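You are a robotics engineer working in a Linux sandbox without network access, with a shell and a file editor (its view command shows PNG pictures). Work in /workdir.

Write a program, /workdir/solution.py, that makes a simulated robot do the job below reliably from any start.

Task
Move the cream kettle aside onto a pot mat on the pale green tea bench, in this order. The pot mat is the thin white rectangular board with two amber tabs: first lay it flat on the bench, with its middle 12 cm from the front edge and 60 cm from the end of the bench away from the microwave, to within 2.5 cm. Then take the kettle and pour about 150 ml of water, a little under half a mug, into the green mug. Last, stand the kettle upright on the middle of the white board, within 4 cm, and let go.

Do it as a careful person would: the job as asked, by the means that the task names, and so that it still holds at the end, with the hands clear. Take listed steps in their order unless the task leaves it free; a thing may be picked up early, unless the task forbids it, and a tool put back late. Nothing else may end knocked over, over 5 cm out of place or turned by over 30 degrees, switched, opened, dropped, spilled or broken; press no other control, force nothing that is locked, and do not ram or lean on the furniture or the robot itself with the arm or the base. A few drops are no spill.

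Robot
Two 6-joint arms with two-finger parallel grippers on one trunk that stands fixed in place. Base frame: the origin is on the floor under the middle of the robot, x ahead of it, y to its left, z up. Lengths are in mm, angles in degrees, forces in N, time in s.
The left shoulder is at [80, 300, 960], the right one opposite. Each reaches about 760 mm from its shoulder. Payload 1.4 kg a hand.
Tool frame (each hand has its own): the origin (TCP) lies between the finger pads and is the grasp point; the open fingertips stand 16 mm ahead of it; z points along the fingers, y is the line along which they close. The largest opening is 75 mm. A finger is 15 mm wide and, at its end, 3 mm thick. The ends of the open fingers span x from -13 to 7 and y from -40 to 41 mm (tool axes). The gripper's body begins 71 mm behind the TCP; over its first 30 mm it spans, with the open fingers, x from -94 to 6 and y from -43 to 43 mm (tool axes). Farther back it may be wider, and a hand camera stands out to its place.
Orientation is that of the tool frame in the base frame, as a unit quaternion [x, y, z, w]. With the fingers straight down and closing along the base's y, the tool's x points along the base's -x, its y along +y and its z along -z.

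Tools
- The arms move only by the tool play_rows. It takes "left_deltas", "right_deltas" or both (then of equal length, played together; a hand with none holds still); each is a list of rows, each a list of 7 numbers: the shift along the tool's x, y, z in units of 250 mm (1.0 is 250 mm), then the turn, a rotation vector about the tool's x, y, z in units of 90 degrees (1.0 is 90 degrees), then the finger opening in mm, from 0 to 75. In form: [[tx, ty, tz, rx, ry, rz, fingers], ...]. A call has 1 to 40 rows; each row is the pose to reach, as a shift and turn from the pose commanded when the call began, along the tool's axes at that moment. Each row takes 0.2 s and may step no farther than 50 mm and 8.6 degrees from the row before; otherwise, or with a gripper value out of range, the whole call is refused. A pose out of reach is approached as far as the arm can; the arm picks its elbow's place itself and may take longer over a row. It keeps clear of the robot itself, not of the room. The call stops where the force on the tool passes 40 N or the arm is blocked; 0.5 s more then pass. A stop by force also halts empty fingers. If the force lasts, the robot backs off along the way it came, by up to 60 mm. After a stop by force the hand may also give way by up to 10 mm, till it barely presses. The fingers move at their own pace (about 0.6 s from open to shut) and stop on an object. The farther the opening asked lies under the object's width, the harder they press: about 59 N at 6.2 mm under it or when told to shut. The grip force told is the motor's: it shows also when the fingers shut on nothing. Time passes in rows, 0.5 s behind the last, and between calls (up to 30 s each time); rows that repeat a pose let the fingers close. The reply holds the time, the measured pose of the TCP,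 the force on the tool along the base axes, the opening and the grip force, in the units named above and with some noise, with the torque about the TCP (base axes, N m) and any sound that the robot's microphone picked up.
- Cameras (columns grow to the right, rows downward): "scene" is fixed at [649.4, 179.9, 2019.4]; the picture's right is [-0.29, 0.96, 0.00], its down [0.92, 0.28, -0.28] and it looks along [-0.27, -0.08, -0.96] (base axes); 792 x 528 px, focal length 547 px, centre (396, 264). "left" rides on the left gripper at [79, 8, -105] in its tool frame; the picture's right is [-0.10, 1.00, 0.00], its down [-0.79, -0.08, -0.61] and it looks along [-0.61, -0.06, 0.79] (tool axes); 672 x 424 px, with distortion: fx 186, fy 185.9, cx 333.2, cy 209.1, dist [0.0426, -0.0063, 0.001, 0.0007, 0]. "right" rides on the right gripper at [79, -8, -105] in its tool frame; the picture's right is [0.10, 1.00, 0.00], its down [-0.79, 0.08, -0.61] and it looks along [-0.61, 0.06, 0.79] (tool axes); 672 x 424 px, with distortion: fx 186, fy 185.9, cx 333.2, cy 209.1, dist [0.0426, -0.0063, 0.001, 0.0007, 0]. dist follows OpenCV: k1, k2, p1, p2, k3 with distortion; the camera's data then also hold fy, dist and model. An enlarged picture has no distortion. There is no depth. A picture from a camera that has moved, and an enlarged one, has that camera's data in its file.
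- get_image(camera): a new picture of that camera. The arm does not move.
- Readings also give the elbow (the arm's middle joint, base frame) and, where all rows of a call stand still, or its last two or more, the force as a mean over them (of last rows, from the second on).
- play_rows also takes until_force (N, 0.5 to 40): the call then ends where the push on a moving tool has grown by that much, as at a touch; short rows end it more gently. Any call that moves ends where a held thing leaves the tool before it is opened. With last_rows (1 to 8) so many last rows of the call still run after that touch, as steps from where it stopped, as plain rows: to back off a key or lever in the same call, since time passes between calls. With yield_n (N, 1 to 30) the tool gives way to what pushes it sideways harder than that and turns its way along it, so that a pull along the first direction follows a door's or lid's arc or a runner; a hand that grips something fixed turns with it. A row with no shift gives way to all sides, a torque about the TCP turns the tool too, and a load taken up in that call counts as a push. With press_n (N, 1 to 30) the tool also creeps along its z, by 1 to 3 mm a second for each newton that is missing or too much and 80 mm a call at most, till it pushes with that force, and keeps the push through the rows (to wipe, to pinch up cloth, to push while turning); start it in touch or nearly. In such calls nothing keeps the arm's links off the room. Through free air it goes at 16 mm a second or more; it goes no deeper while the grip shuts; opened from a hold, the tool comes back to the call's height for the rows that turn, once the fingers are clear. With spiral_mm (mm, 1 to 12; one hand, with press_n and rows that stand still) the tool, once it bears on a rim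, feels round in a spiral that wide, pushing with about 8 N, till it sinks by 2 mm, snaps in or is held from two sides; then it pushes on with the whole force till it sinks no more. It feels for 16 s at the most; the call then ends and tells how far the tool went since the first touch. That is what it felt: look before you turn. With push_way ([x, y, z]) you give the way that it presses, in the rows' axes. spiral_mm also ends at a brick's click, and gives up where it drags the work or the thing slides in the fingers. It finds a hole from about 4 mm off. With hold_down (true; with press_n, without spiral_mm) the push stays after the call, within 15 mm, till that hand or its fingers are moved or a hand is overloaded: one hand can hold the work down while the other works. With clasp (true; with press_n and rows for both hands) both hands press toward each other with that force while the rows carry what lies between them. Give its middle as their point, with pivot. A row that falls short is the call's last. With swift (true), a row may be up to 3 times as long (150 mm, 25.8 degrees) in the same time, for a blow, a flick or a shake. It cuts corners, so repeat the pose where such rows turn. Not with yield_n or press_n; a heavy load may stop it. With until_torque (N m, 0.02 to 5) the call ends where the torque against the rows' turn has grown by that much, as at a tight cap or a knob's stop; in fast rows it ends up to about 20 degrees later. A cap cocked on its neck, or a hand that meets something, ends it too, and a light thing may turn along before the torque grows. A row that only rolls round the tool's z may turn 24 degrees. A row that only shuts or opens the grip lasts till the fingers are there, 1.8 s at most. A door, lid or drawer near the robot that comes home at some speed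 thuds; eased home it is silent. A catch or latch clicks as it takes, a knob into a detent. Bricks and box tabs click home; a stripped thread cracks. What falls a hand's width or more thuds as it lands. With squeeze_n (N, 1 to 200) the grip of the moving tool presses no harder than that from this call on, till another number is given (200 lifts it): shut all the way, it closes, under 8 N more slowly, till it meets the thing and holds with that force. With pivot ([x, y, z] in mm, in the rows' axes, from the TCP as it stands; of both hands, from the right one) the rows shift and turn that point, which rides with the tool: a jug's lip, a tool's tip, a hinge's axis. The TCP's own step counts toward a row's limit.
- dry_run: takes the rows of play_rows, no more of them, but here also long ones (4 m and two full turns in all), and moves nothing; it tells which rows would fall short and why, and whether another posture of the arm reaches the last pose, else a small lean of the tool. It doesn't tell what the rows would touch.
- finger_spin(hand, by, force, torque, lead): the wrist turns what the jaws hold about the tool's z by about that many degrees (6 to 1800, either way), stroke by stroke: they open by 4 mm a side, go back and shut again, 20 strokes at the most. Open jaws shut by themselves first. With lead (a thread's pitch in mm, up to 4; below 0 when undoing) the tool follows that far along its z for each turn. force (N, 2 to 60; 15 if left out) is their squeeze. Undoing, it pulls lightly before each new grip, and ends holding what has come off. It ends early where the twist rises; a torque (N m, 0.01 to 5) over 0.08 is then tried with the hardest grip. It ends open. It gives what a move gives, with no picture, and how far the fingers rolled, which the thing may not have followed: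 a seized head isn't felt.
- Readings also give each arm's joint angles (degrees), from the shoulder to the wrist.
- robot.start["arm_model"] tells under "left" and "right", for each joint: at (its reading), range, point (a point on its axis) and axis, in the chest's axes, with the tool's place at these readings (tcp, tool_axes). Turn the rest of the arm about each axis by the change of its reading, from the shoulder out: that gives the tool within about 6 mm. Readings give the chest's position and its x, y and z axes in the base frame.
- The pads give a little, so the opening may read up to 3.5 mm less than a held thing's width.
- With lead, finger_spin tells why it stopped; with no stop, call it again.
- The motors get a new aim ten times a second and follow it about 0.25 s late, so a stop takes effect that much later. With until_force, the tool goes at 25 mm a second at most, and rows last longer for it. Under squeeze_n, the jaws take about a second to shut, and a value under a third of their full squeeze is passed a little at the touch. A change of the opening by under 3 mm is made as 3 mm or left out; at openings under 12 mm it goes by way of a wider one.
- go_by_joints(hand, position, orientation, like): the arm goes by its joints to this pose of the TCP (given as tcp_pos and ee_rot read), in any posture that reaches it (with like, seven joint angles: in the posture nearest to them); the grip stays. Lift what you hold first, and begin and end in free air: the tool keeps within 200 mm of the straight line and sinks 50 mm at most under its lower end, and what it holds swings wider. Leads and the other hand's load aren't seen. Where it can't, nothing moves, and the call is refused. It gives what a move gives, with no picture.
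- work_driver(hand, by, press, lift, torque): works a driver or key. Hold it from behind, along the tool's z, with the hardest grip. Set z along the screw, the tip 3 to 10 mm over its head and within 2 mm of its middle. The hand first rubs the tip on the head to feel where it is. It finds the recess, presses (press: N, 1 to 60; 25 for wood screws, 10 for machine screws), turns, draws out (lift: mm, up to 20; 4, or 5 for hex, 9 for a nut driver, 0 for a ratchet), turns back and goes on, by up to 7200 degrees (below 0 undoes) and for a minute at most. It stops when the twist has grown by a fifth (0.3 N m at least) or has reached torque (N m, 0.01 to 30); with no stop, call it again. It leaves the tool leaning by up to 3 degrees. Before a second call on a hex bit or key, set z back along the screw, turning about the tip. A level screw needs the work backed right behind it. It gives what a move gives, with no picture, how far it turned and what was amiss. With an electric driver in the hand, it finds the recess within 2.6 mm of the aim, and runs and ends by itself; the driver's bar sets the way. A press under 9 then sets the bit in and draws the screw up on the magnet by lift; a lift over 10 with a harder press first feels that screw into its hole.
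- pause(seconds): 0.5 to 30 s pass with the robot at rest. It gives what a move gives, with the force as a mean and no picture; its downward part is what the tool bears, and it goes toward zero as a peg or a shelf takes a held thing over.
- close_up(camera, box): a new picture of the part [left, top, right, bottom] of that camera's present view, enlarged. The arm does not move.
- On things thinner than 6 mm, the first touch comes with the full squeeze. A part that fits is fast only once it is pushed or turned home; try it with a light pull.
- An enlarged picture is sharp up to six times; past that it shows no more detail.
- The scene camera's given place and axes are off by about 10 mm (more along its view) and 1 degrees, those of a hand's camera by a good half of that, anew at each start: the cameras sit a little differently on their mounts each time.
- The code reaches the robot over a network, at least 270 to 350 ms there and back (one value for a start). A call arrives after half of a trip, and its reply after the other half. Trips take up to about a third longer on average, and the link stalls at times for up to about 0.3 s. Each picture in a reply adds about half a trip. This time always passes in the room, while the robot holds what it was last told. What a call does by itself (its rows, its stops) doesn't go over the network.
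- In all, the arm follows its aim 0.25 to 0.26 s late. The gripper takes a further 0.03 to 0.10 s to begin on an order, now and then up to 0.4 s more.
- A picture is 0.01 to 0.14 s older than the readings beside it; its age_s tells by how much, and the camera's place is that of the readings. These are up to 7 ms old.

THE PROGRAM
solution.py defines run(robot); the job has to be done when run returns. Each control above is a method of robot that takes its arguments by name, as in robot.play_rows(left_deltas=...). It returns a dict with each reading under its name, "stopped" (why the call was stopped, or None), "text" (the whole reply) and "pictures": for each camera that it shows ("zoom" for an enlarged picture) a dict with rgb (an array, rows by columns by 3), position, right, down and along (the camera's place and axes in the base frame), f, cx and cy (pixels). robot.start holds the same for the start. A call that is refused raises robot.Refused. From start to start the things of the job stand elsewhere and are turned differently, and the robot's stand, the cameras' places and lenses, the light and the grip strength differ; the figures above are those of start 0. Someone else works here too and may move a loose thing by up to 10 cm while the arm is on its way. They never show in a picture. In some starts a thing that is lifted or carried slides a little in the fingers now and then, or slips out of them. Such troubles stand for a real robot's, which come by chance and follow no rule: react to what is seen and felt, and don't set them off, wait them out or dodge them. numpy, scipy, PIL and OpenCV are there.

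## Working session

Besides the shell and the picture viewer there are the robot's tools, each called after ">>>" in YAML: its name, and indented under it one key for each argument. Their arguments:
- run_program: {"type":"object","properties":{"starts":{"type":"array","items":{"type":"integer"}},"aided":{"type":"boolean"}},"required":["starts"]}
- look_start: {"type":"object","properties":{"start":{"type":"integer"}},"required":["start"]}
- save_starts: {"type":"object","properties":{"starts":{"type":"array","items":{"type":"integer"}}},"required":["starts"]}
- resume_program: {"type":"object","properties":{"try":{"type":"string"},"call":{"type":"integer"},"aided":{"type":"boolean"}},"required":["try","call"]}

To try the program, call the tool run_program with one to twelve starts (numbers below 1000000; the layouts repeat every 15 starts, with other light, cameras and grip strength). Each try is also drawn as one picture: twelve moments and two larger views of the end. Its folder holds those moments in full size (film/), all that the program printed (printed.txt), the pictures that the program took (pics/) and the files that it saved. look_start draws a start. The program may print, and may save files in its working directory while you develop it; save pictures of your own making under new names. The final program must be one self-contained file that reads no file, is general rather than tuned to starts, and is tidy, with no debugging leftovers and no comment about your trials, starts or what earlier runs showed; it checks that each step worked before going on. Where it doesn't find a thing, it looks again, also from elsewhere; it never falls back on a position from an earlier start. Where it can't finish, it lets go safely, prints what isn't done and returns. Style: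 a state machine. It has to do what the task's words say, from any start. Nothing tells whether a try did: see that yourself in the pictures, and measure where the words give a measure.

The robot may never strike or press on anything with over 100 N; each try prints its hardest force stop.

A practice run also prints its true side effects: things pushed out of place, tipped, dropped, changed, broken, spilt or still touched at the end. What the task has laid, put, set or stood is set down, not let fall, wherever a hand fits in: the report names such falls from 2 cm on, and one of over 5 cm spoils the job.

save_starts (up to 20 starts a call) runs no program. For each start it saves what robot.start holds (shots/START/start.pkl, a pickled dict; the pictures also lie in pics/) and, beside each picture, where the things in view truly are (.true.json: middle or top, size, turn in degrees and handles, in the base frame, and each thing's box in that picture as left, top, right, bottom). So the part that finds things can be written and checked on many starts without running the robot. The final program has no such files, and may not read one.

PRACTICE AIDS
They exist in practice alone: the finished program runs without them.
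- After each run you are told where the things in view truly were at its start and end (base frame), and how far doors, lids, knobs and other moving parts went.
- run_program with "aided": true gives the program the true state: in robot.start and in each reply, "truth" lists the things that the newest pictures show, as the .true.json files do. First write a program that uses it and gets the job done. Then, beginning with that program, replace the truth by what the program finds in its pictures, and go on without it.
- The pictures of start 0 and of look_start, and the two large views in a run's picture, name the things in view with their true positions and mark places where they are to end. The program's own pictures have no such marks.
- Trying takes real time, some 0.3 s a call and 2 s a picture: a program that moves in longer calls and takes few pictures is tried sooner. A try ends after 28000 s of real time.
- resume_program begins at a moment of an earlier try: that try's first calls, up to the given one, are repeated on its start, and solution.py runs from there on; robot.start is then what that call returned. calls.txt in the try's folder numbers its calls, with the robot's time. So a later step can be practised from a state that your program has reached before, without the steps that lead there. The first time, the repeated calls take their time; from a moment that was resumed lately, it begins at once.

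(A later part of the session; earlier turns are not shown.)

```bash
cd /workdir; cat runs/051_start67/printed.txt | head -80; wc -l src/*.py
```

```text
3 7.2 [survey] mat true [ -64. -179.] yaw -90.0 est [ -65.1 -186.8] Mat@s2:0.84/122 Mat@r3:0.77/82 Bench@r3:0.64/112
10 30.5 [slide_mat] mat true [-4. 17.] yaw -91.0 Mat@s6:0.78/86 Mat@s6:0.78/86
14 47.8 [survey] mat true [-4. 17.] yaw -91.0 est [ 0.  11.3] Mat@s12:0.82/122 Mat@r13:0.81/122 Bench@r13:0.66/113
15 47.8 [find_mug] mug err [13.5 -5.9] Mug@s15:0.57/84
17 58.4 [find_kettle] K [688. 218. 916.] est-true [12.5 -8.9 10.1] [-0.   0.  -1.1] tcp-in-K [-163.8  -95.1  161.7] gap 52.0 Kettle@s16:0.70/178
23 67.0 [approach] K [691.9 217.2 916.4] est-true [-1.5  5.9  5. ] [ 2.9 -0.3 -1.5] tcp-in-K [  16.  -119.3   97.9] gap 52.0 Kettle@l18:0.76/137 Kettle@l20:0.80/135 Kettle@l22:0.73/103
25 69.2 [grip] K [690.9 219.8 915.9] est-true [0.8 4.4 6.6] [ 2.9  1.1 -0.4] tcp-in-K [  16.3 -126.6   99. ] gap 20.9 seat [  16.3 -126.6   99. ] [ 3.  -0.2 -2.5] grip 52.2 trk [-0.8 -3.9  3.3] lead 10 gap 20.9 Kettle@l25:0.63/45
26 78.7 [lift] lip true [-47.5 -37.9 147.9] est [-56.8 -33.8 146. ] tilt 50.5 rot err [-0.2 -1.9  1.1] seat [  25.6 -118.4  106.5] [ 2.8 -2.2 -0.9] grip 52.4 trk [-6.1 -2.9  4.3] lead 37 gap 20.7
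34 95.6 [line_up] lip true [-46.9 -34.1 142.8] est [-56.5 -30.5 141.1] tilt 51.1 rot err [-0.3 -1.8  1.1] trk [-1.5 -0.7  2.1] lead 34 gap 20.7 bearing -44 view [  39.7   35.3   36.6   15.4   23.5 -106.1]
37 100.1 [aim] mug err [14.  -8.1] lip true [-60.8 -29.4  64.5] est [-64.3 -23.6  62.5] tilt 51.8 rot err [ 0.7  0.9 -0.4] Mug@s35:0.58/84 Mug@r36:0.62/82 Kettle@s35:0.69/94 Kettle@r36:0.67/63
39 100.1 [aim] mug err [15.6 -7.6] lip true [-60.  -28.7  65.7] est [-62.7 -23.6  64.9] tilt 51.5 rot err [ 0.3  1.3 -0.5] Mug@s38:0.60/84 Mug@r39:0.60/82 Kettle@s38:0.66/76 Kettle@r39:0.69/80
41 100.1 [gauge] level 0.0 Mug@r40:0.69/82 W 4.5:0.014 seen 4.0 Mug@s41:0.62/83 W 7.5:0.008 seen 4.0
42 111.2 [pour] lip true [-62.2 -30.   60.9] est [-64.4 -24.6  60.8] tilt 51.4 rot err [ 0.6  1.4 -0.7] trk [-3.4  0.9 -0.7] lead 43 gap 20.7 peak 67.0
44 111.2 [aim] mug err [15.5 -6.1] lip true [-62.2 -30.   60.9] est [-63.7 -24.4  61.5] tilt 51.4 rot err [ 0.5  1.4 -0.7] Mug@s43:0.59/84 Mug@r44:0.61/82 Kettle@s43:0.67/73 Kettle@r44:0.68/82
46 111.2 [gauge] level 0.0 Mug@r45:0.69/82 W 4.5:0.013 seen 4.0 Mug@s46:0.61/82 W 4.0:0.022 seen 4.0
47 122.2 [pour] lip true [-51.9 -32.7  62.2] est [-63.2 -25.8  62.3] tilt 50.7 rot err [-0.2 -1.6  2.2] trk [-4.  -0.   1.5] lead 42 gap 20.0 peak 70.8
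49 122.2 [aim] mug err [13.4 -7.4] lip true [-51.9 -32.7  62.2] est [-52.3 -27.6  63.6] tilt 50.7 rot err [ 0.1  1.3 -0.2] Mug@s48:0.60/84 Mug@r49:0.61/82 Kettle@s48:0.67/77 Kettle@r49:0.65/81
51 122.2 [gauge] level 0.0 Mug@r50:0.69/82 W 10.0:0.008 seen 4.0 Mug@s51:0.61/82 W 6.0:0.018 seen 4.0
52 133.4 [pour] lip true [-59.9 -29.8  59.9] est [-62.4 -24.7  62.4] tilt 50.5 rot err [ 0.4  0.9 -0.1] trk [-2.4 -1.9 -1.4] lead 51 gap 20.0 peak 74.1
54 133.4 [aim] mug err [14.5 -7.5] lip true [-59.9 -30.3  59.8] est [-61.3 -25.3  61.1] tilt 50.8 rot err [ 0.4  1.1 -0.5] Mug@s53:0.60/84 Mug@r54:0.61/82 Kettle@s53:0.68/74 Kettle@r54:0.69/84
56 133.4 [gauge] level 0.0 Mug@r55:0.69/82 W 12.0:0.009 seen 4.0 Mug@s56:0.63/83 W 41.0:0.011 seen 4.0
57 144.4 [pour] lip true [-53.6 -28.   64.2] est [-60.3 -23.3  64.7] tilt 49.8 rot err [-0.2 -0.8  0.8] trk [-1.3 -1.3  0.7] lead 51 gap 19.8 peak 78.0
59 144.4 [aim] mug err [14.1 -7.3] lip true [-53.6 -28.   64.2] est [-54.6 -23.6  64.7] tilt 49.8 rot err [ 0.1  1.4 -0.4] Mug@s58:0.60/84 Mug@r59:0.61/82 Kettle@s58:0.67/72 Kettle@r59:0.68/86
60 144.4 [gauge] level 10.5 Mug@r60:0.69/83 W 10.5:0.098 seen 4.0
61 154.6 [pour] lip true [-59.2 -31.2  70.4] est [-61.7 -24.4  71.6] tilt 49.8 rot err [ 0.3  0.7 -0.3] trk [-4.4 -1.1  5.7] lead 49 gap 19.8 peak 81.3
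63 154.6 [aim] mug err [14.2 -6.6] lip true [-59.1 -31.2  70.4] est [-60.7 -26.   70.7] tilt 49.8 rot err [ 0.3  1.1 -0.3] Mug@s62:0.59/84 Mug@r63:0.61/82 Kettle@s62:0.69/80 Kettle@r63:0.66/86
64 154.6 [gauge] level 26.0 Mug@r64:0.70/82 W 26.0:0.112 seen 4.0
65 164.9 [pour] lip true [-52.1 -25.9  80. ] est [-58.8 -20.3  80.5] tilt 48.1 rot err [ 0.  -2.8  0.5] trk [-2.4 -0.2 10. ] lead 44 gap 19.6 peak 84.0
67 164.9 [aim] mug err [14.9 -7.9] lip true [-52.9 -25.9  79.8] est [-55.1 -21.1  79.3] tilt 48.2 rot err [ 0.3  1.3 -0.1] Mug@s66:0.59/82 Mug@r67:0.60/82 Kettle@s66:0.69/81 Kettle@r67:0.65/88
68 164.9 [gauge] level 42.0 Mug@r68:0.69/82 W 42.0:0.133 seen 4.0
69 175.2 [pour] lip true [-54.2 -27.   85.2] est [-58.7 -20.9  85.5] tilt 48.2 rot err [0.2 0.9 0. ] trk [-3.4 -0.9 13.9] lead 47 gap 19.6 peak 84.1
71 175.2 [aim] mug err [13.6 -6.8] lip true [-54.3 -26.3  85. ] est [-56.5 -22.   85.6] tilt 48.2 rot err [-0.2  1.3  0.5] Mug@s70:0.58/84 Mug@r71:0.61/82 Kettle@s70:0.59/86 Kettle@r71:0.67/83
72 175.2 [gauge] level 49.0 Mug@r72:0.69/82 W 49.0:0.128 seen 4.0
75 188.6 [bring_back] K [ 222.   179.8 1008.8] tilt 48.6 est-true [12.7  1.1  1.1] [ 1.   0.8 -0.7] seat [  34.  -117.5  115.6] [  2.1 -11.8   4.3] grip 52.5 trk [-3.4 -0.9 13.9] lead 47 gap 19.6 Mat@s75:0.82/122 Mat@s75:0.82/122
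77 197.4 [hover] K [413.3  73.6 953.6] tilt 3.0 est-true [11.3 -4.1 17.6] [-0.5  0.4 -1.1] seat [  28.8 -123.   115.5] [  1.6 -12.8   3.3] grip 51.9 trk [ 0.   3.5 -6.9] lead 46 gap 19.3 Kettle@s77:0.76/146 Mat@s77:0.72/67 Mat@s77:0.72/67
81 211.0 [set_down] 
82 211.0 [check] mat true [-4. 17.] yaw -91.0 kettle-mat [-7.6 10.5  2.3] tilt 0.3 Kettle@s82:0.74/182 Mat@s82:0.50/65 Mat@s82:0.50/65
All done.


                                                                                                                                                                                                                                                                                                                                                                                                                                                                                                                                                                                                                                                                                                                                                                                                                                                                                                                                                                                                                                                                                                                                                                                                                                                                                                                                                                                                                                                                                                                                                            
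END 211.0 level 49.0 peak 84.5 todo [] {'survey': 2, 'aim': 9, 'gauge': 8, 'pour': 7}
  105 src/a_geom.py
  134 src/b_arm.py
  242 src/c_view.py
  184 src/d_things.py
   83 src/e_eyes.py
  489 src/f_job.py
 1237 total
```

```bash
cd /workdir; cat src/f_job.py
```

```text
TOP = 900.0                                            # height of the bench
MAT_GOAL = vec(120, 600, 0)                            # in the bench's frame
STEPS = LAY, POUR, STAND = "lay the mat", "pour the water", "stand the kettle on the mat"
FULL_WEIGHT, WATER_WEIGHT = 13.5, 1.5
WANTED_LEVEL = Mug.FLOOR + 150e3 / (np.pi * (Mug.BORE + 0.4) ** 2)
LEVEL_PER_DEGREE = 6.0                                 # the rise in the mug for each further degree of tilt
FIRST_TILT, LAST_TILT = 67.0, 102.0
OPENING, GRIP_DEPTH = 52, 22

# Joint angles of the right arm: out of the way, and looking down on the bench.
AWAY = vec(-20, -11, 94, 79, 100, -50)
LOOKOUTS = vec([54, -11, 94, 79, 131, -110], [46, -11, 90, 79, 131, -100], [54, -11, 90, 79, 112, -110])

# Stances of the kettle at the mug: its tilt, and how far the lip is held back, aside and up.
WAITING = vec(52, 25, 65, 5)
ARRIVING = vec(52, 30, 60, 85)
ARCH = vec(-45, -5, 80)                                # how far long carries bulge, over the mug and clear of the toaster


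def stance_pose(mug, bearing, stance):
    """The kettle's pose at the mug, with the lip as low as the rim and the bench allow."""
    angle, back, aside, up = stance
    height = max(Mug.LINING[1] + 22, 28 + Kettle.LIP[2] * np.cos(np.radians(angle))) + up
    axes = turn(Z, bearing) @ turn(X, -angle)
    return mug + turn(Z, bearing) @ vec(-aside, -back, height) - axes @ Kettle.LIP, axes


def hand_pose(kettle, back=0.0, aside=0.0, up=0.0):
    """The tool's pose at the handle: held back from it, and aside toward the kettle's body."""
    axes = turn(Z, -np.clip(yaw(kettle[1]) - 5, 0, 12)) @ HOLD_AXES          # keeps the wrist off the toaster
    return join(kettle, (Kettle.GRIP + (GRIP_DEPTH - back) * axes[:, 2] + vec(0, aside, up), axes))


def kettle_balls(pose):
    return pose[0] + vec(*[[x, y, z] for x, y in ((30, 0), (-30, 0), (0, 30), (0, -30)) for z in (35, 100, 170)]) @ pose[1].T


class Job:
    """The state machine. Each state is a method that gives the next state."""

    MOST_VISITS = {"survey": 9, "approach": 5, "line_up": 5, "aim": 40, "gauge": 30, "pour": 18,
                   "lift": 6, "recover": 5, "check": 4}

    def __init__(self, robot):
        self.robot = robot
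        self.left, self.right = Arm(robot, "left"), Arm(robot, "right")
        self.eyes = Eyes(robot, (self.left, self.right))
        self.visits = Counter()
        self.goal = self.mat = self.kettle = self.mug = self.load = None
        self.bearing = self.peak = self.level = 0.0
        self.viewpoint = None
        self.to_do = list(STEPS)

    def run(self):
        state = self.survey
        while state:
            name = state.__name__
            self.visits[name] += 1
            try:
                if self.visits[name] > self.MOST_VISITS.get(name, 9):
                    raise Trouble("it was tried too often")
                state = state()
            except (Trouble, self.robot.Refused, ValueError) as trouble:
                print(f"Step '{name}' failed: {trouble}.")
                state = None if name == "give_up" else self.remedy(trouble)
        print("Not done: " + "; ".join(self.to_do) + "." if self.to_do else "All done.")

    def remedy(self, trouble):
        if isinstance(trouble, Stopped) and self.load:
            return self.lift
        return self.recover if isinstance(trouble, (Stopped, Lost)) else self.give_up

    def mark(self, step, done):
        self.to_do = [other for other in STEPS if (not done if other == step else other in self.to_do)]

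    # The mat

    def survey(self):
        """Measure where the mat lies on the bench."""
        for lookout in LOOKOUTS:
            self.turn_right_arm(lookout)
            scene, hand = self.eyes.look("scene"), self.eyes.look("right")
            sought = Mat(upright((480, -120, TOP)), (20, 20, 15, 3, 3, 5))
            mat_marks = find_in_all((scene, hand), sought, (200, 360, 0), range(-90, 90, 10))
            if not mat_marks or mat_marks[-1].view is not hand:
                continue
            self.mat = level(mat_marks[0].thing, TOP)
            sightings = [(self.mat, marks) for marks in fuse([(self.mat, marks) for marks in mat_marks])]
            edges = find(hand, Bench(upright((350, -600, TOP)), (20, 20, 3, 1, 1, 3)), (120, 280, 0), range(-4, 5))
            if edges:
                break
        else:
            raise Trouble("the mat and the bench's end were not seen together")
        bench = level(edges.thing, TOP)
        sightings = [(marks.thing, marks) for marks in fuse(sightings + [(bench, edges)])]
        fuse(sightings + [(bench, snap(scene, copy(bench), (8, 5, 3)))])
        self.eyes.learn("scene", scene)
        self.goal = bench.world(MAT_GOAL)
        laid = norm(self.goal - self.mat.pose[0]) < 10 + 2 * self.visits["slide_mat"]
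        self.mark(LAY, laid)
        if not laid:
            return self.slide_mat
        self.turn_right_arm(AWAY)
        return self.hover if self.load else self.find_mug

    def slide_mat(self):
        """Put the shut fingers on the mat and, if it still lies under them, slide it to its place."""
        arm, axes = self.right, tool_axes(35, 55)
        arm.load_at, press = 16 * Z, min(6 + self.visits["slide_mat"], 11)

        def tip(place, height):
            return vec(*place[:2], TOP + Mat.THICK + height) - axes @ arm.load_at, axes

        shift = self.goal - self.mat.pose[0]
        shift *= 1 + 8 / norm(shift)                   # what the arm's give takes from it
        start = self.mat.pose[0] - X * np.clip(self.mat.pose[0][0] - self.goal[0] + 80, -20, 15)
        if not arm.swing(arm.solve(tip(start, 70), AWAY)):
            raise Trouble("the right arm does not get to the mat")
        down = arm.solve_way(fill_in([arm.aim, tip(start, 30)], 20, 5) + fill_in([tip(start, 30), tip(start, 0)], 10, 5))
        touches = arm.follow(down + down[-1:] * 3, weights=np.r_[np.zeros(len(down)), -press * vec(0.3, 0.7, 1)])
        if touches and not self.mat_shift(self.eyes.look("scene")) > 25:
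            end = arm.pose()[0] + shift
            corner = start + (shift * X if shift[0] < 0 else shift * Y)
            slides = arm.go(tip(corner, 0), tip(start + shift, 0), step=14)
            for _ in range(3):
                short = (end - arm.pose()[0]) * (1 - Z)
                slides = slides and 4 < norm(short) < 45 and arm.go(moved(arm.aim, short), step=6)
        arm.follow([arm.joints()] * 3, weights=-press * vec(0.7, 0.3, 0))
        arm.go(moved(arm.aim, 50 * Z), step=15)
        return self.survey

    def turn_right_arm(self, q):
        """Bring the right arm to these joint angles. It takes and leaves the viewpoint's shape well out to the right."""
        way = [q]
        if q is self.viewpoint:
            way.insert(0, np.r_[-10, q[1:]])
        elif self.viewpoint is not None:
            way, self.viewpoint = [np.r_[-10, self.viewpoint[1:]], AWAY, q], None
        elif not self.right.opening == 0:
            way.insert(0, AWAY)
        if not self.right.swing(*way, opening=0):
            raise Trouble("the right arm was stopped")

    # Taking the kettle

    def hunt(self, thing, spread, turns=(0,)):
        """Seek a thing with the scene camera, then with the hands' cameras from several places."""
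        for camera, q in (("scene", AWAY), ("left", AWAY), *(("right", q) for q in LOOKOUTS), ("scene", AWAY)):
            self.turn_right_arm(q)
            marks = find(self.eyes.look(camera), thing, spread, turns)
            if marks:
                self.turn_right_arm(AWAY)
                return marks
        return None

    def stand_off(self):
        """The tool's pose for a look at the handle: a new one with each try, and nearer where the elbow is short of room."""
        tries = (self.visits["find_kettle"] - 1) % 3
        back = np.interp(self.kettle[0][0], (480, 640), (140, 200))
        return hand_pose(self.kettle, back - 15 * tries, 25, 20 + 15 * tries)

    def find_kettle(self):
        """Find the kettle, and hold the open hand before its handle."""
        marks = self.hunt(Kettle(upright((580, 120, TOP + 12)), (20, 20, 4, 0.7, 0.7, 5)), (200, 280, 0), range(-72, 46, 9))
        if not marks:
            raise Trouble("the kettle was not found")
        self.kettle = upright(marks.thing.pose[0], yaw(marks.thing.pose[1]))
        way = [self.stand_off()]
        if self.left.aim[1][2, 2] < -0.7:
            way[:0] = (vec(330, 260, 1080), tool_axes(-10, 65)), (vec(420, way[0][0][1] + 70, 1130), tool_axes(-20, 30))
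        self.move(*way, opening=OPENING)
        return self.find_mug if self.mug is None else self.approach

    def find_mug(self):
        """Find the mug. The left arm may hide it, so there is another try once that arm has gone to the kettle."""
        marks = self.hunt(Mug(upright((480, 280, TOP)), (20, 20, 12, 1, 1, 0)), (200, 280, 0))
        if marks:
            self.mug = level(marks.thing, TOP).pose[0]
        elif self.kettle:
            raise Trouble("the mug was not found")
        return self.approach if self.kettle else self.find_kettle

    def move(self, *poses, **options):
        if not self.left.go(*poses, **options):
            raise Stopped("the left arm was stopped")

    def see_kettle(self, spread):
        """Bring the kettle's pose up to date with the left hand's camera. Tells whether it was there."""
        marks = find(self.eyes.look("left"), Kettle(self.kettle, (15, 15, 15, 3, 3, 3)), np.full(3, spread), step=5, tries=8)
        if marks:
            self.kettle = marks.thing.pose
        return marks is not None

    def approach(self):
        """Bring the fingers round the handle in stages, with a look after each."""
        for spread, back, aside in ((40, 110, 15), (15, 50, 10), (10, 0, 6)):
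            if not self.see_kettle(spread):
                self.move(self.stand_off())
                return self.find_kettle
            self.move(hand_pose(self.kettle, back, aside), step=14)
            self.left.settle(within=3 + back / 25)
        return self.grip

    def grip(self):
        """Shut the fingers, and see that they hold the handle."""
        self.left.hold(5, opening=0)
        if not 15 < self.left.read("finger_gap") < 28 or not self.see_kettle(10):
            self.let_go()
            return self.find_kettle
        self.load = Load(self.left, self.kettle)
        self.peak = max(self.peak - 4, 0)
        return self.lift

    def carry(self, poses, weights=None, lean=25):
        """Move the kettle through these poses, one a row."""
        arm = self.left
        arrived = arm.follow(arm.solve_way([self.load.tool_for(pose) for pose in poses], lean), weights)
        if arm.read("finger_gap") < 12 or "left the tool" in (arm.reply["stopped"] or ""):
            raise Lost("the kettle slipped out")
        if not arrived:
            raise Stopped("the left arm was stopped with the kettle")

    def carry_to(self, *poses):
        self.carry(fill_in([self.load.aim(), *poses], 16, 3))

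    def arch(self, start, end, rows):
        """Poses of the kettle on a long carry. The joints turn evenly, which keeps the elbow from swinging out."""
        first, last = (self.left.solve(self.load.tool_for(pose), self.left.q) for pose in (start, end))
        return [moved(self.load.kettle_at(self.left.chain(first + share * (last - first))[0]), np.sin(np.pi * share) * ARCH)
                for share in np.arange(1, rows + 1) / rows]

    def lift(self):
        """Take up the weight, lift the kettle straight off, and bring it to the mug without a halt where the arm sags most."""
        self.turn_right_arm(AWAY)
        self.choose_bearing()
        place, axes = start = self.load.pose()
        off, over, clear = ((place + vec(-back, 0, up), turn(Z, -angle) @ axes)
                            for back, up, angle in ((0, 40, 4), (0, 68, 10), (10, 95, 16)))
        way = [start] * 3 + fill_in([start, off], 5.1, 5) + fill_in([off, over, clear], 15, 5)
        way += self.arch(clear, self.at_mug(ARRIVING), 24)
        self.carry(way, np.minimum(self.weight(), self.left.weight + 2 * np.arange(1, len(way) + 1)))
        return self.line_up if POUR in self.to_do else self.bring_back

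    def weight(self):
        return FULL_WEIGHT - WATER_WEIGHT * (POUR not in self.to_do)

    # Pouring

    def at_mug(self, stance):
        return stance_pose(self.mug, self.bearing, stance)

    def joints_at_mug(self, stance):
        return self.left.solve(self.load.tool_for(self.at_mug(stance)), vec(0, -20, 120, 0, 40, 60))

    def choose_bearing(self):
        """Pour toward the bearing at which the wrist is nearly straight, where the load bends it least."""
        for self.bearing in range(-20, -90, -2):
            if self.joints_at_mug(WAITING)[4] < 22:
                break

    def choose_viewpoint(self):
        """Joint angles of the right arm from which its camera sees into the mug, clear of the kettle and the left arm."""
        stances = ARRIVING, WAITING, (62, 5, 0, 0), (92, 5, 0, 0)
        obstacles = np.vstack([part for stance in stances
                               for part in (kettle_balls(self.at_mug(stance)), self.left.balls(self.joints_at_mug(stance)))])
        sights = np.r_[[self.mug + 65 * Z], kettle_balls(self.at_mug(WAITING))[[1, 2, 8]]]
        on_hand = join(undo(self.right.pose()), self.eyes.look("right").pose)

        def cost(q):
            balls, camera = self.right.balls(q), join(self.right.chain(q)[0], on_hand)
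            rays = (sights - camera[0]) @ camera[1]
            u, v = rays[:, :2].T / np.maximum(rays[:, 2], 1)
            unseen = np.maximum(0, np.abs(u) - (1.25, 1.4, 1.4, 1.4)) + np.maximum(0, np.abs(v) - 0.8)
            behind_fingers = np.clip(np.minimum(np.minimum(0.35 + 0.85 * v, 0.75) - np.abs(u - 0.05), v + 0.2), 0, 1)
            x, y, z = turn(Z, -self.bearing) @ (camera[0] - self.mug - Mug.LINING[1] * Z)
            steep, aside = np.degrees([np.arctan2(z, np.hypot(x, y)), np.arctan2(x, -y)])
            too_near = max(0, 150 - cdist(balls, obstacles).min()) + max(0, TOP + 270 - balls[4:, 2].min())
            merit = min(steep, 58) + 0.25 * min(aside, 80) - 0.01 * norm((x, y, z))
            return too_near + 60 * np.sum(unseen + behind_fingers) - merit

        bounds = (10, 90), (0, 100), (20, 120), (-80, 80), (15, 165), (-110, 110)
        return differential_evolution(cost, bounds, popsize=10, maxiter=60, seed=self.visits["line_up"], polish=False).x

    def raised(self):
        """The kettle's pose, brought straight up to the height of its high stance at the mug."""
        start = self.load.aim()
        return moved(start, (self.at_mug(ARRIVING)[0] - start[0]) * Z)

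    def line_up(self):
        """Hold the kettle high beside the mug, and bring the right hand's camera over them."""
        self.turn_right_arm(AWAY)
        self.choose_bearing()
        self.carry_to(self.raised(), self.at_mug(ARRIVING))
        self.left.settle(within=6)
        self.viewpoint = self.choose_viewpoint()
        self.turn_right_arm(self.viewpoint)
        self.eyes.look("right")
        return self.aim

    def see_load(self, views, others=()):
        """Correct the held kettle's pose by these views, jointly with sightings of other things in them."""
        kettle = Kettle(self.load.pose(), (20, 20, 20, 4, 4, 4))
        kettle_marks = find_in_all(views, kettle, (36, 36, 24))
        if kettle_marks:
            fuse([(kettle, marks) for marks in kettle_marks] + list(others))
            self.load.correct(kettle.pose)
        return kettle_marks

    def aim(self):
        """See the kettle and the mug together, and bring the kettle to wait beside the mug."""
        before = self.load.pose()
        middles = self.mug + 30 * Z, before[0] + before[1] @ Kettle.MIDDLE
        views = [self.eyes.zoom(camera, middles, 140) for camera in ("scene", "right")]
        for view in views:
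            view.screens.append(Kettle(before, np.zeros(6)))
        sought = Mug(upright(self.mug), (20, 20, 12, 2, 2, 0))
        mug_marks = find_in_all(views, sought, (120, 120, 0))
        if not mug_marks:
            return self.line_up
        for view in views:
            view.screens.pop()
        mug = level(mug_marks[0].thing, TOP)
        kettle_marks = self.see_load(views, [(mug, marks) for marks in mug_marks])
        strayed, self.mug = norm(mug.pose[0] - self.mug), mug.pose[0]
        if self.peak:
            self.peak += min(tilt(self.load.pose()[1]) - tilt(before[1]), 2)
        if not kettle_marks:
            return self.find_load
        if self.load.askew():
            return self.bring_back
        if strayed > 40 or not {marks.view for marks in mug_marks} & {marks.view for marks in kettle_marks}:
            return self.line_up
        distance, angle = apart(self.load.aim(), self.at_mug(WAITING))
        if distance > 15 or angle > 5:
            self.carry_to(self.at_mug(WAITING))
            return self.aim
        return self.gauge

    def seek_load(self):
        """Seek the held kettle in all the ways that it can turn in the fingers."""
        kettle = Kettle(self.load.pose(), (15, 15, 15, 5, 5, 5))
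        for camera in ("scene", "left"):
            marks = find(self.eyes.look(camera), kettle, (32, 32, 32), turns=range(-70, 31, 10), tips=range(-20, 51, 10),
                         pivot=Kettle.GRIP, step=8, tries=12)
            if marks:
                self.load.correct(marks.thing.pose)
                return

    def find_load(self):
        """The kettle is not where the hand should have it: clear the view, and look for it."""
        self.turn_right_arm(AWAY)
        self.seek_load()
        return self.bring_back if self.load.askew() else self.line_up

    def gauge(self):
        """Read the level in the mug."""
        lines = []
        for camera in ("right", "scene"):
            view = self.eyes.zoom(camera, self.mug + 60 * Z, 75)
            view.screens.append(Kettle(self.load.pose(), np.zeros(6)))
            marks = find(view, Mug(upright(self.mug), (25, 25, 25, 3, 3, 0)), (40, 40, 0), step=5)
            steps = water_line(view, marks.thing) if marks else np.full(len(Mug.LEVELS), np.nan)
            if np.isfinite(steps[np.abs(Mug.LEVELS - WANTED_LEVEL + 3) < 12]).all():
                lines.append(Mug.LEVELS[np.nanargmax(steps)] if np.nanmax(steps) > 0.04 else 0.0)
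                if lines[-1]:
                    break
        if not lines or max(lines) < self.level - 5:
            return self.line_up
        self.level = max(lines)
        if self.level < WANTED_LEVEL - 2.5:
            return self.pour
        self.mark(POUR, True)
        return self.bring_back

    def pour(self):
        """Tip the kettle over the mug for a moment, a little farther than the last time."""
        farther = np.clip(0.85 * (WANTED_LEVEL - self.level) / LEVEL_PER_DEGREE - 0.15, 0, 3.7)
        self.peak = self.peak + farther if self.peak else FIRST_TILT
        if self.peak > LAST_TILT:
            raise Trouble("no more water comes")
        angles = np.maximum(self.peak - vec(9, 9, 0, 0, 14, 14), WAITING[0])
        keys = np.array([WAITING, *[(angle, 5, 0, 0) for angle in angles], WAITING])
        rows = np.cumsum([0, 7, 1, 5, 8, 3, 1, 7])
        stances = np.array([np.interp(np.arange(rows[-1] + 1), rows, column) for column in keys.T]).T
        self.carry([self.at_mug(stance) for stance in stances], lean=3)
        return self.aim

    # Setting down

    def bring_back(self):
        """Take the right arm away, and see that the mat is still in its place."""
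        self.turn_right_arm(AWAY)
        if self.mat_shift(self.eyes.look("scene"), self.load.pose()) < 15 and LAY not in self.to_do:
            return self.hover
        self.carry_to(self.raised())
        return self.survey

    def mat_shift(self, view, *kettles):
        """How far from its last place the view shows the mat, beside a kettle at that pose. NaN where it does not show it."""
        view.screens += [Kettle(pose, np.zeros(6)) for pose in kettles]
        sought = Mat(self.mat.pose, (15, 15, 0, 0, 0, 4))
        found = [find(view, sought, (spread, spread, 0), turns) for spread, turns in ((12, (0,)), (120, (-10, 0, 10)))]
        best = max(filter(None, found), key=Marks.quality, default=None)
        return norm(best.thing.pose[0] - self.mat.pose[0]) if best else np.nan

    def landing(self):
        """The kettle's poses as it first touches the mat and as it stands there: off the middle, if only to change the grip."""
        arm, twist = self.left, self.load.twist()
        off_middle = vec(-25, 46, 0) if POUR in self.to_do else -4 * X
        place, axes = upright(self.mat.pose[0] + off_middle, 0.8 * yaw(twist) - 10)
        beyond_wrist = max(0, 1 - 18 / max(tilt(twist), 1)) * rotvec(turn(Z, -yaw(twist)) @ twist)
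        q = arm.solve(self.load.tool_for((place, axes @ from_rotvec(beyond_wrist))), arm.q)
        held = self.load.kettle_at(arm.chain(q)[0])[1]
        axes = turn(Z, yaw(held))
        edge = -Kettle.FOOT[2] * heading(np.degrees(np.arctan2(held[2, 1], held[2, 0])))
        return (place + (axes - held) @ edge, held), (place, axes)

    def hover(self):
        """Hold the kettle just over the mat, and look at the two."""
        (place, axes), _ = self.landing()
        way = fill_in([self.load.aim(), self.raised()], 18, 3)
        way += self.arch(way[-1], (place + vec(-30, 0, 65 + 30 * self.load.askew()), turn(Z, 10) @ axes), 30)
        self.carry(way, np.linspace(self.left.weight, self.weight(), len(way)), lean=45)
        view = self.eyes.zoom("scene", place + 100 * Z, 210)
        marks = find(view, Kettle(self.load.pose(), (20, 20, 5, 4, 4, 4)), (36, 36, 0), tips=(0, 9), pivot=Kettle.GRIP)
        if marks:
            self.load.correct(marks.thing.pose)
        else:
            self.seek_load()
        if self.mat_shift(view, self.load.pose()) > 15:
            self.mark(LAY, False)
            return self.lift
        return self.set_down

    def set_down(self):
        """Lower the kettle, hand its weight over to the mat, and let go. If it lands on its edge, the hand follows it down."""
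        arm, (touch, standing) = self.left, self.landing()
        way = fill_in([self.load.aim(), moved(touch, 32 * Z)], 8, 2) + fill_in([moved(touch, 32 * Z), touch], 5, 2)
        shares = np.linspace(0, 1, 12 + int(tilt(touch[1]) / 3))
        grips = [self.load.tool_for(between(touch, standing, share))[0] for share in shares]
        weights = arm.weight * np.r_[np.ones(len(way)), 1 - shares]
        with suppress(Stopped):
            self.carry(way + [moved(touch, grip - grips[0]) for grip in grips], weights, lean=45)
        if abs(arm.pose()[0][2] - grips[-1][2]) > 50:
            raise Stopped("the kettle does not rest on the mat")
        self.let_go()
        return self.find_kettle if POUR in self.to_do else self.check

    def let_go(self):
        """Relax the arm where it is, open the fingers and draw them off the handle on the level."""
        arm, self.load = self.left, None
        arm.trim = np.zeros(6)
        arm.follow([arm.joints()] * 3, np.zeros(3))
        place, axes = arm.pose()
        place = place + 5 * axes[:, 1]
        arm.go((place, axes), opening=OPENING, rest=4)
        facing = turn(Z, yaw(axes @ HOLD_AXES.T))
        self.move(*[(place + facing @ vec(-back, 0, up), facing @ HOLD_AXES) for back, up in ((70, 0), (130, 40))], step=14)

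    def check(self):
        """See that the kettle stands upright on the middle of the mat, and the mat in its place."""
        sought = Kettle(upright(self.mat.pose[0] + Mat.THICK * Z), (20, 20, 4, 2, 2, 5))
        marks = self.hunt(sought, (120, 120, 0), range(-70, 31, 10))
        if not marks:
            return self.find_kettle
        kettle = marks.thing.pose
        self.mark(LAY, not self.mat_shift(self.eyes.frames["scene"], kettle) > 15)
        self.mark(STAND, norm((kettle[0] - self.mat.pose[0])[:2]) < 32 and tilt(kettle[1]) < 8)
        return self.find_kettle if self.to_do else None

    # Mishaps

    def recover(self):
        """The kettle has slipped out, or the hand has met something: back off and begin anew."""
        self.let_go()
        return self.find_kettle if POUR in self.to_do else self.check

    def give_up(self):
        """Stand the kettle down if it is in the air, and take the hands away."""
        self.turn_right_arm(AWAY)
        if self.load and self.left.weight:
            self.hover()
            self.set_down()
        elif self.load:
            self.let_go()


def run(robot):
    Job(robot).run()
```

```bash
cd /workdir; cat src/a_geom.py src/b_arm.py src/e_eyes.py
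```

```text
"""Lay the pot mat in its place, pour 150 ml from the kettle into the green mug, and stand the kettle on the mat.

The right hand slides the mat, and then serves as a camera. The left hand takes the kettle by its handle from the
side, and tips it over the mug in short pours, between which the water's level is read. Things are found by fitting
their outlines to the edges in the pictures. Lengths are in mm, angles in degrees and forces in N.
"""

from collections import Counter
from contextlib import suppress
from copy import copy
from dataclasses import dataclass, replace

import cv2
import numpy as np
from scipy import ndimage
from scipy.optimize import differential_evolution
from scipy.spatial.distance import cdist
from scipy.spatial.transform import Rotation

X, Y, Z = np.eye(3)


class Trouble(Exception):
    """A step that cannot be finished."""


class Lost(Trouble):
    """The kettle has left the fingers."""


class Stopped(Trouble):
    """The left arm has met something."""


def vec(*values):
    return np.array(values, float)


def norm(v):
    return float(np.linalg.norm(v))


def turn(axis, degrees):
    return cv2.Rodrigues(np.asarray(axis, float) * np.radians(degrees))[0]


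def rotvec(R):
    return np.degrees(cv2.Rodrigues(R)[0].ravel())


def from_rotvec(degrees):
    return turn(degrees, 1.0)


def heading(degrees):
    return vec(np.cos(np.radians(degrees)), np.sin(np.radians(degrees)), 0)


def tool_axes(azimuth, pitch, roll=0.0):
    """Fingers toward the azimuth and pitched down; level, the camera is below them."""
    return turn(Z, azimuth) @ turn(Y, pitch + 90) @ turn(Z, roll)


def yaw(R):
    return np.degrees(np.arctan2(R[1, 0] - R[0, 1], R[0, 0] + R[1, 1]))


def tilt(R):
    return np.degrees(np.arccos(np.clip(R[2, 2], -1, 1)))


def upright(place, degrees=0.0):
    return np.array(place, float), turn(Z, degrees)


def join(a, b):
    """Pose b, given in the frame of pose a. A pose is a place and a matrix of axes."""
    return a[0] + a[1] @ b[0], a[1] @ b[1]


def undo(a):
    return -a[1].T @ a[0], a[1].T


def moved(a, shift):
    return a[0] + shift, a[1]


def apart(a, b):
    """The distance and the angle between two poses."""
    return norm(b[0] - a[0]), norm(rotvec(b[1] @ a[1].T))


def between(a, b, share):
    """The pose at that share of the way from pose a to pose b."""
    return a[0] + (b[0] - a[0]) * share, from_rotvec(rotvec(b[1] @ a[1].T) * share) @ a[1]


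def fill_in(poses, step, angle):
    """The way along the poses after the first, in even steps of at most that size."""
    way = []
    for a, b in zip(poses, poses[1:]):
        count = int(np.ceil(max(*np.divide(apart(a, b), (step, angle)), 1)))
        way += [between(a, b, i / count) for i in range(1, count + 1)]
    return way
class Arm:
    """One arm. Its joints are soft, so each aim is led by what load and friction take."""

    STIFFNESS = np.radians([80, 80, 80, 10, 10, 10])   # N m a degree
    FRICTION = vec(0.3, 0.7, 0.7, 0.7, 0.6, 0.5)       # degrees that a joint trails
    RESERVE = vec(0, 0, 15, 6, 0, 0)                   # degrees of the range that are kept for the lead
    USED = [0, 1, 3, 4, 5, 6]                          # the readings that belong to real joints
    HAND = vec([0, 0, -25], [-55, 0, -100], [55, 0, -105])

    def __init__(self, robot, side):
        self.robot, self.side, self.reply = robot, side, robot.start
        model, chest = robot.start["arm_model"][side], vec(*robot.start["chest position"])
        self.zero = np.array(model["at"])[self.USED]
        self.stops = np.array(model["range"])[self.USED] + [1.0, -1.0]
        self.limits = self.stops + np.outer(self.RESERVE, [1, -1])
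        self.points = np.array(model["point"])[self.USED] + chest
        self.axes = np.array([np.array(model["axis"][i]) / norm(model["axis"][i]) for i in self.USED])
        self.tool = np.array(model["tcp"]) + chest, Rotation.from_matrix(np.array(model["tool_axes"]).T).as_matrix()
        self.opening = 75.0
        self.weight, self.load_at = 0.0, np.zeros(3)
        self.start_afresh()

    def start_afresh(self):
        """Take the measured pose as the commanded one, as the robot does after a stop."""
        self.command = self.pose()
        self.aim = self.pose()
        self.q = self.joints()
        self.drag, self.trim = np.zeros(6), np.zeros(6)

    def read(self, name):
        return np.array(self.reply[f"{self.side}_{name}"], float)

    def pose(self):
        return self.read("tcp_pos"), Rotation.from_quat(self.read("ee_rot")).as_matrix()

    def joints(self):
        return self.read("joint angles")[self.USED]

    def chain(self, q):
        """The tool's pose, and a point on each joint's axis with that axis."""
        R, t, points, axes = np.eye(3), np.zeros(3), [], []
        for point, axis, angle in zip(self.points, self.axes, q - self.zero):
            points.append(R @ point + t)
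            axes.append(R @ axis)
            R = R @ turn(axis, angle)
            t = points[-1] - R @ point
        return (R @ self.tool[0] + t, R @ self.tool[1]), np.array(points), np.array(axes)

    def balls(self, q):
        """The middles of balls of 50 mm radius that fill the arm and its hand."""
        (p, R), points, _ = self.chain(q)
        upper_arm, forearm = np.linspace(points[1], points[2], 4), np.linspace(points[2], points[3], 4)
        return np.vstack([upper_arm, forearm, points[4:], p + self.HAND @ R.T])

    def solve(self, pose, q):
        """Joint angles near q for the pose. Where a joint is at its limit, the place goes before the axes."""
        for _ in range(40):
            (p, R), points, axes = self.chain(q)
            miss = np.r_[pose[0] - p, 50 * np.radians(rotvec(pose[1] @ R.T))]
            J = np.c_[np.cross(axes, p - points), 50 * axes]
            for _ in range(2):
                change = np.degrees(np.linalg.solve(J @ J.T + 9 * np.eye(6), J @ miss))
                J[np.where(change < 0, q <= self.limits[:, 0], q >= self.limits[:, 1])] = 0
            largest = np.abs(change).max()
            if largest < 0.01:
                break
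            q = np.clip(q + change * min(1, 15 / largest), *self.limits.T)
        return q

    def sag(self, q, weight):
        """How far each joint gives under the load."""
        (p, R), points, axes = self.chain(q)
        return np.cross(axes, p + R @ self.load_at - points)[:, 2] * -weight / 1000 / self.STIFFNESS

    def solve_way(self, poses, lean=3):
        """Joint angles for each of the poses, from which the tool may lean by that many degrees."""
        q, way = self.q, []
        for pose in poses:
            q = self.solve(pose, q)
            distance, angle = apart(self.chain(q)[0], pose)
            if distance > 10 or angle > lean:
                raise Trouble(f"the {self.side} arm does not reach {np.round(pose[0])}")
            way.append(q)
        return way

    def go(self, *poses, step=25, angle=5, **options):
        """Move along straight lines through the poses."""
        return self.follow(self.solve_way(fill_in([self.aim, *poses], step, angle), lean=25), **options)

    def swing(self, *targets, **options):
        """Move joint by joint through these sets of joint angles."""
        way = [self.q]
        for q in targets:
            way += list(np.linspace(way[-1], q, int(np.ceil(np.abs(q - way[-1]).max() / 6)) + 1)[1:])
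        return len(way) == 1 or self.follow(way[1:], **options)

    def follow(self, way, weights=None, opening=None, rest=0, **options):
        """Move through joint angles, one set a row. Tells whether it got to the end."""
        if opening is not None:
            self.opening = float(opening)
        weights = np.full(len(way), self.weight) if weights is None else weights
        aims = [self.command]
        for q, weight in zip(way, weights):
            self.drag = np.clip(self.drag + 3 * (q - self.q), -self.FRICTION, self.FRICTION)
            self.q, self.weight = q, weight
            led = q - self.sag(q, weight) + self.drag + self.trim
            aims.append(self.chain(np.clip(led, *self.stops.T))[0])
        self.aim = self.chain(self.q)[0]
        rows = fill_in(aims, 48, 8.2) + aims[-1:] * rest
        return all(self.play(rows[i:i + 40], **options) for i in range(0, len(rows), 40))

    def play(self, poses, **options):
        p, R = self.command
        rows = [[*(R.T @ (a - p) / 250), *(rotvec(R.T @ B) / 90), self.opening] for a, B in poses]
        self.reply = self.robot.play_rows(**{f"{self.side}_deltas": np.array(rows).tolist()}, **options)
        self.command = poses[-1]
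        if self.reply["stopped"] or "out of reach" in self.reply["text"]:
            self.start_afresh()
            return False
        return True

    def hold(self, rows, **options):
        return self.follow([self.q], rest=rows - 1, **options)

    def settle(self, within=2.5, rounds=3):
        """Work off what the readings still differ from the aim."""
        for _ in range(rounds):
            distance, angle = apart(self.pose(), self.aim)
            if distance < within and angle < 0.4 * within:
                break
            short = self.q - self.joints()
            self.drag = np.clip(self.drag + 2 * short, -self.FRICTION, self.FRICTION)
            self.trim = self.trim + 0.7 * short
            self.hold(1)
HOLD_AXES = tool_axes(-4, 11, -4)                      # of the tool on the handle, in the kettle's frame


class Eyes:
    """The three cameras. Each hand's camera is set right by the look of its own fingers."""

    DOUBT = {"scene": (10, 1), "left": (6, 3), "right": (6, 3)}

    def __init__(self, robot, arms):
        self.robot, self.arms = robot, arms
        self.mounts = {"scene": upright((0, 0, 0))}
        for arm, gripper in zip(arms, self.grippers()):
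            view = View(robot.start["pictures"][arm.side], (5, 0.6))
            for reach in (8, 6, 4, 3, 3):
                marks = view.marks(gripper, reach)
                for _ in range(2):
                    adjust([marks], [view], slack=reach)
            self.mounts[arm.side] = join(undo(view.guess), view.pose)
        self.frames = {"scene": self.view("scene", robot.start["pictures"]["scene"])}

    def grippers(self):
        return [Gripper(arm.pose(), arm.read("finger_gap")) for arm in self.arms]

    def view(self, camera, picture):
        view = View(picture, self.DOUBT[camera], self.grippers())
        view.pose = view.guess = join(view.pose, self.mounts[camera])
        return view

    def learn(self, camera, view):
        """Keep the correction that fitting has made to this view."""
        self.mounts[camera] = join(self.mounts[camera], join(undo(view.guess), view.pose))

    def look(self, camera):
        self.frames[camera] = self.view(camera, self.robot.get_image(camera=camera)["pictures"][camera])
        return self.frames[camera]

    def zoom(self, camera, middles, radius):
        """An enlarged view of balls round these points. The camera has not moved since its last look."""
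        frame = self.frames[camera]
        poles = np.reshape(middles, (-1, 1, 3)) + radius * np.r_[frame.pose[1].T, -frame.pose[1].T]
        pixels = frame.project(poles).reshape(-1, 2)
        low, high = np.clip([pixels.min(axis=0), pixels.max(axis=0)], 0, frame.size)
        size = frame.size * np.clip(np.max((high - low) / frame.size), 1 / 6, 1)
        corner = np.clip((low + high - size) / 2, 0, frame.size - size)
        box = np.r_[corner, corner + size].astype(int).tolist()
        return self.view(camera, self.robot.close_up(camera=camera, box=box)["pictures"]["zoom"])


class Load:
    """The kettle in a hand: how it sits there, and how far the hand truly lies off its readings."""

    MOST_TWIST = 23

    def __init__(self, arm, seen):
        self.arm, self.seat = arm, join(undo(arm.pose()), seen)
        self.offset, self.skew = np.zeros(3), np.eye(3)
        standing = turn(Z, yaw(seen[1]))
        self.correct((arm.pose()[0] + standing @ seen[1].T @ (seen[0] - arm.pose()[0]), standing))

    def kettle_at(self, tool):
        return join((tool[0] + self.offset, tool[1] @ self.skew), self.seat)

    def tool_for(self, kettle):
        place, axes = join(kettle, undo(self.seat))
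        return place - self.offset, axes @ self.skew.T

    def correct(self, seen):
        place, axes = join(seen, undo(self.seat))
        self.offset, self.skew = place - self.arm.pose()[0], self.arm.pose()[1].T @ axes
        self.arm.load_at = self.skew @ (self.seat[0] + self.seat[1] @ Kettle.HEAVY)

    def twist(self):
        """The kettle's axes, in those that it has when it sits in the fingers as it should."""
        return HOLD_AXES @ self.skew @ self.seat[1]

    def askew(self):
        return norm(rotvec(self.twist())) > self.MOST_TWIST

    def pose(self):
        return self.kettle_at(self.arm.pose())

    def aim(self):
        return self.kettle_at(self.arm.aim)
```

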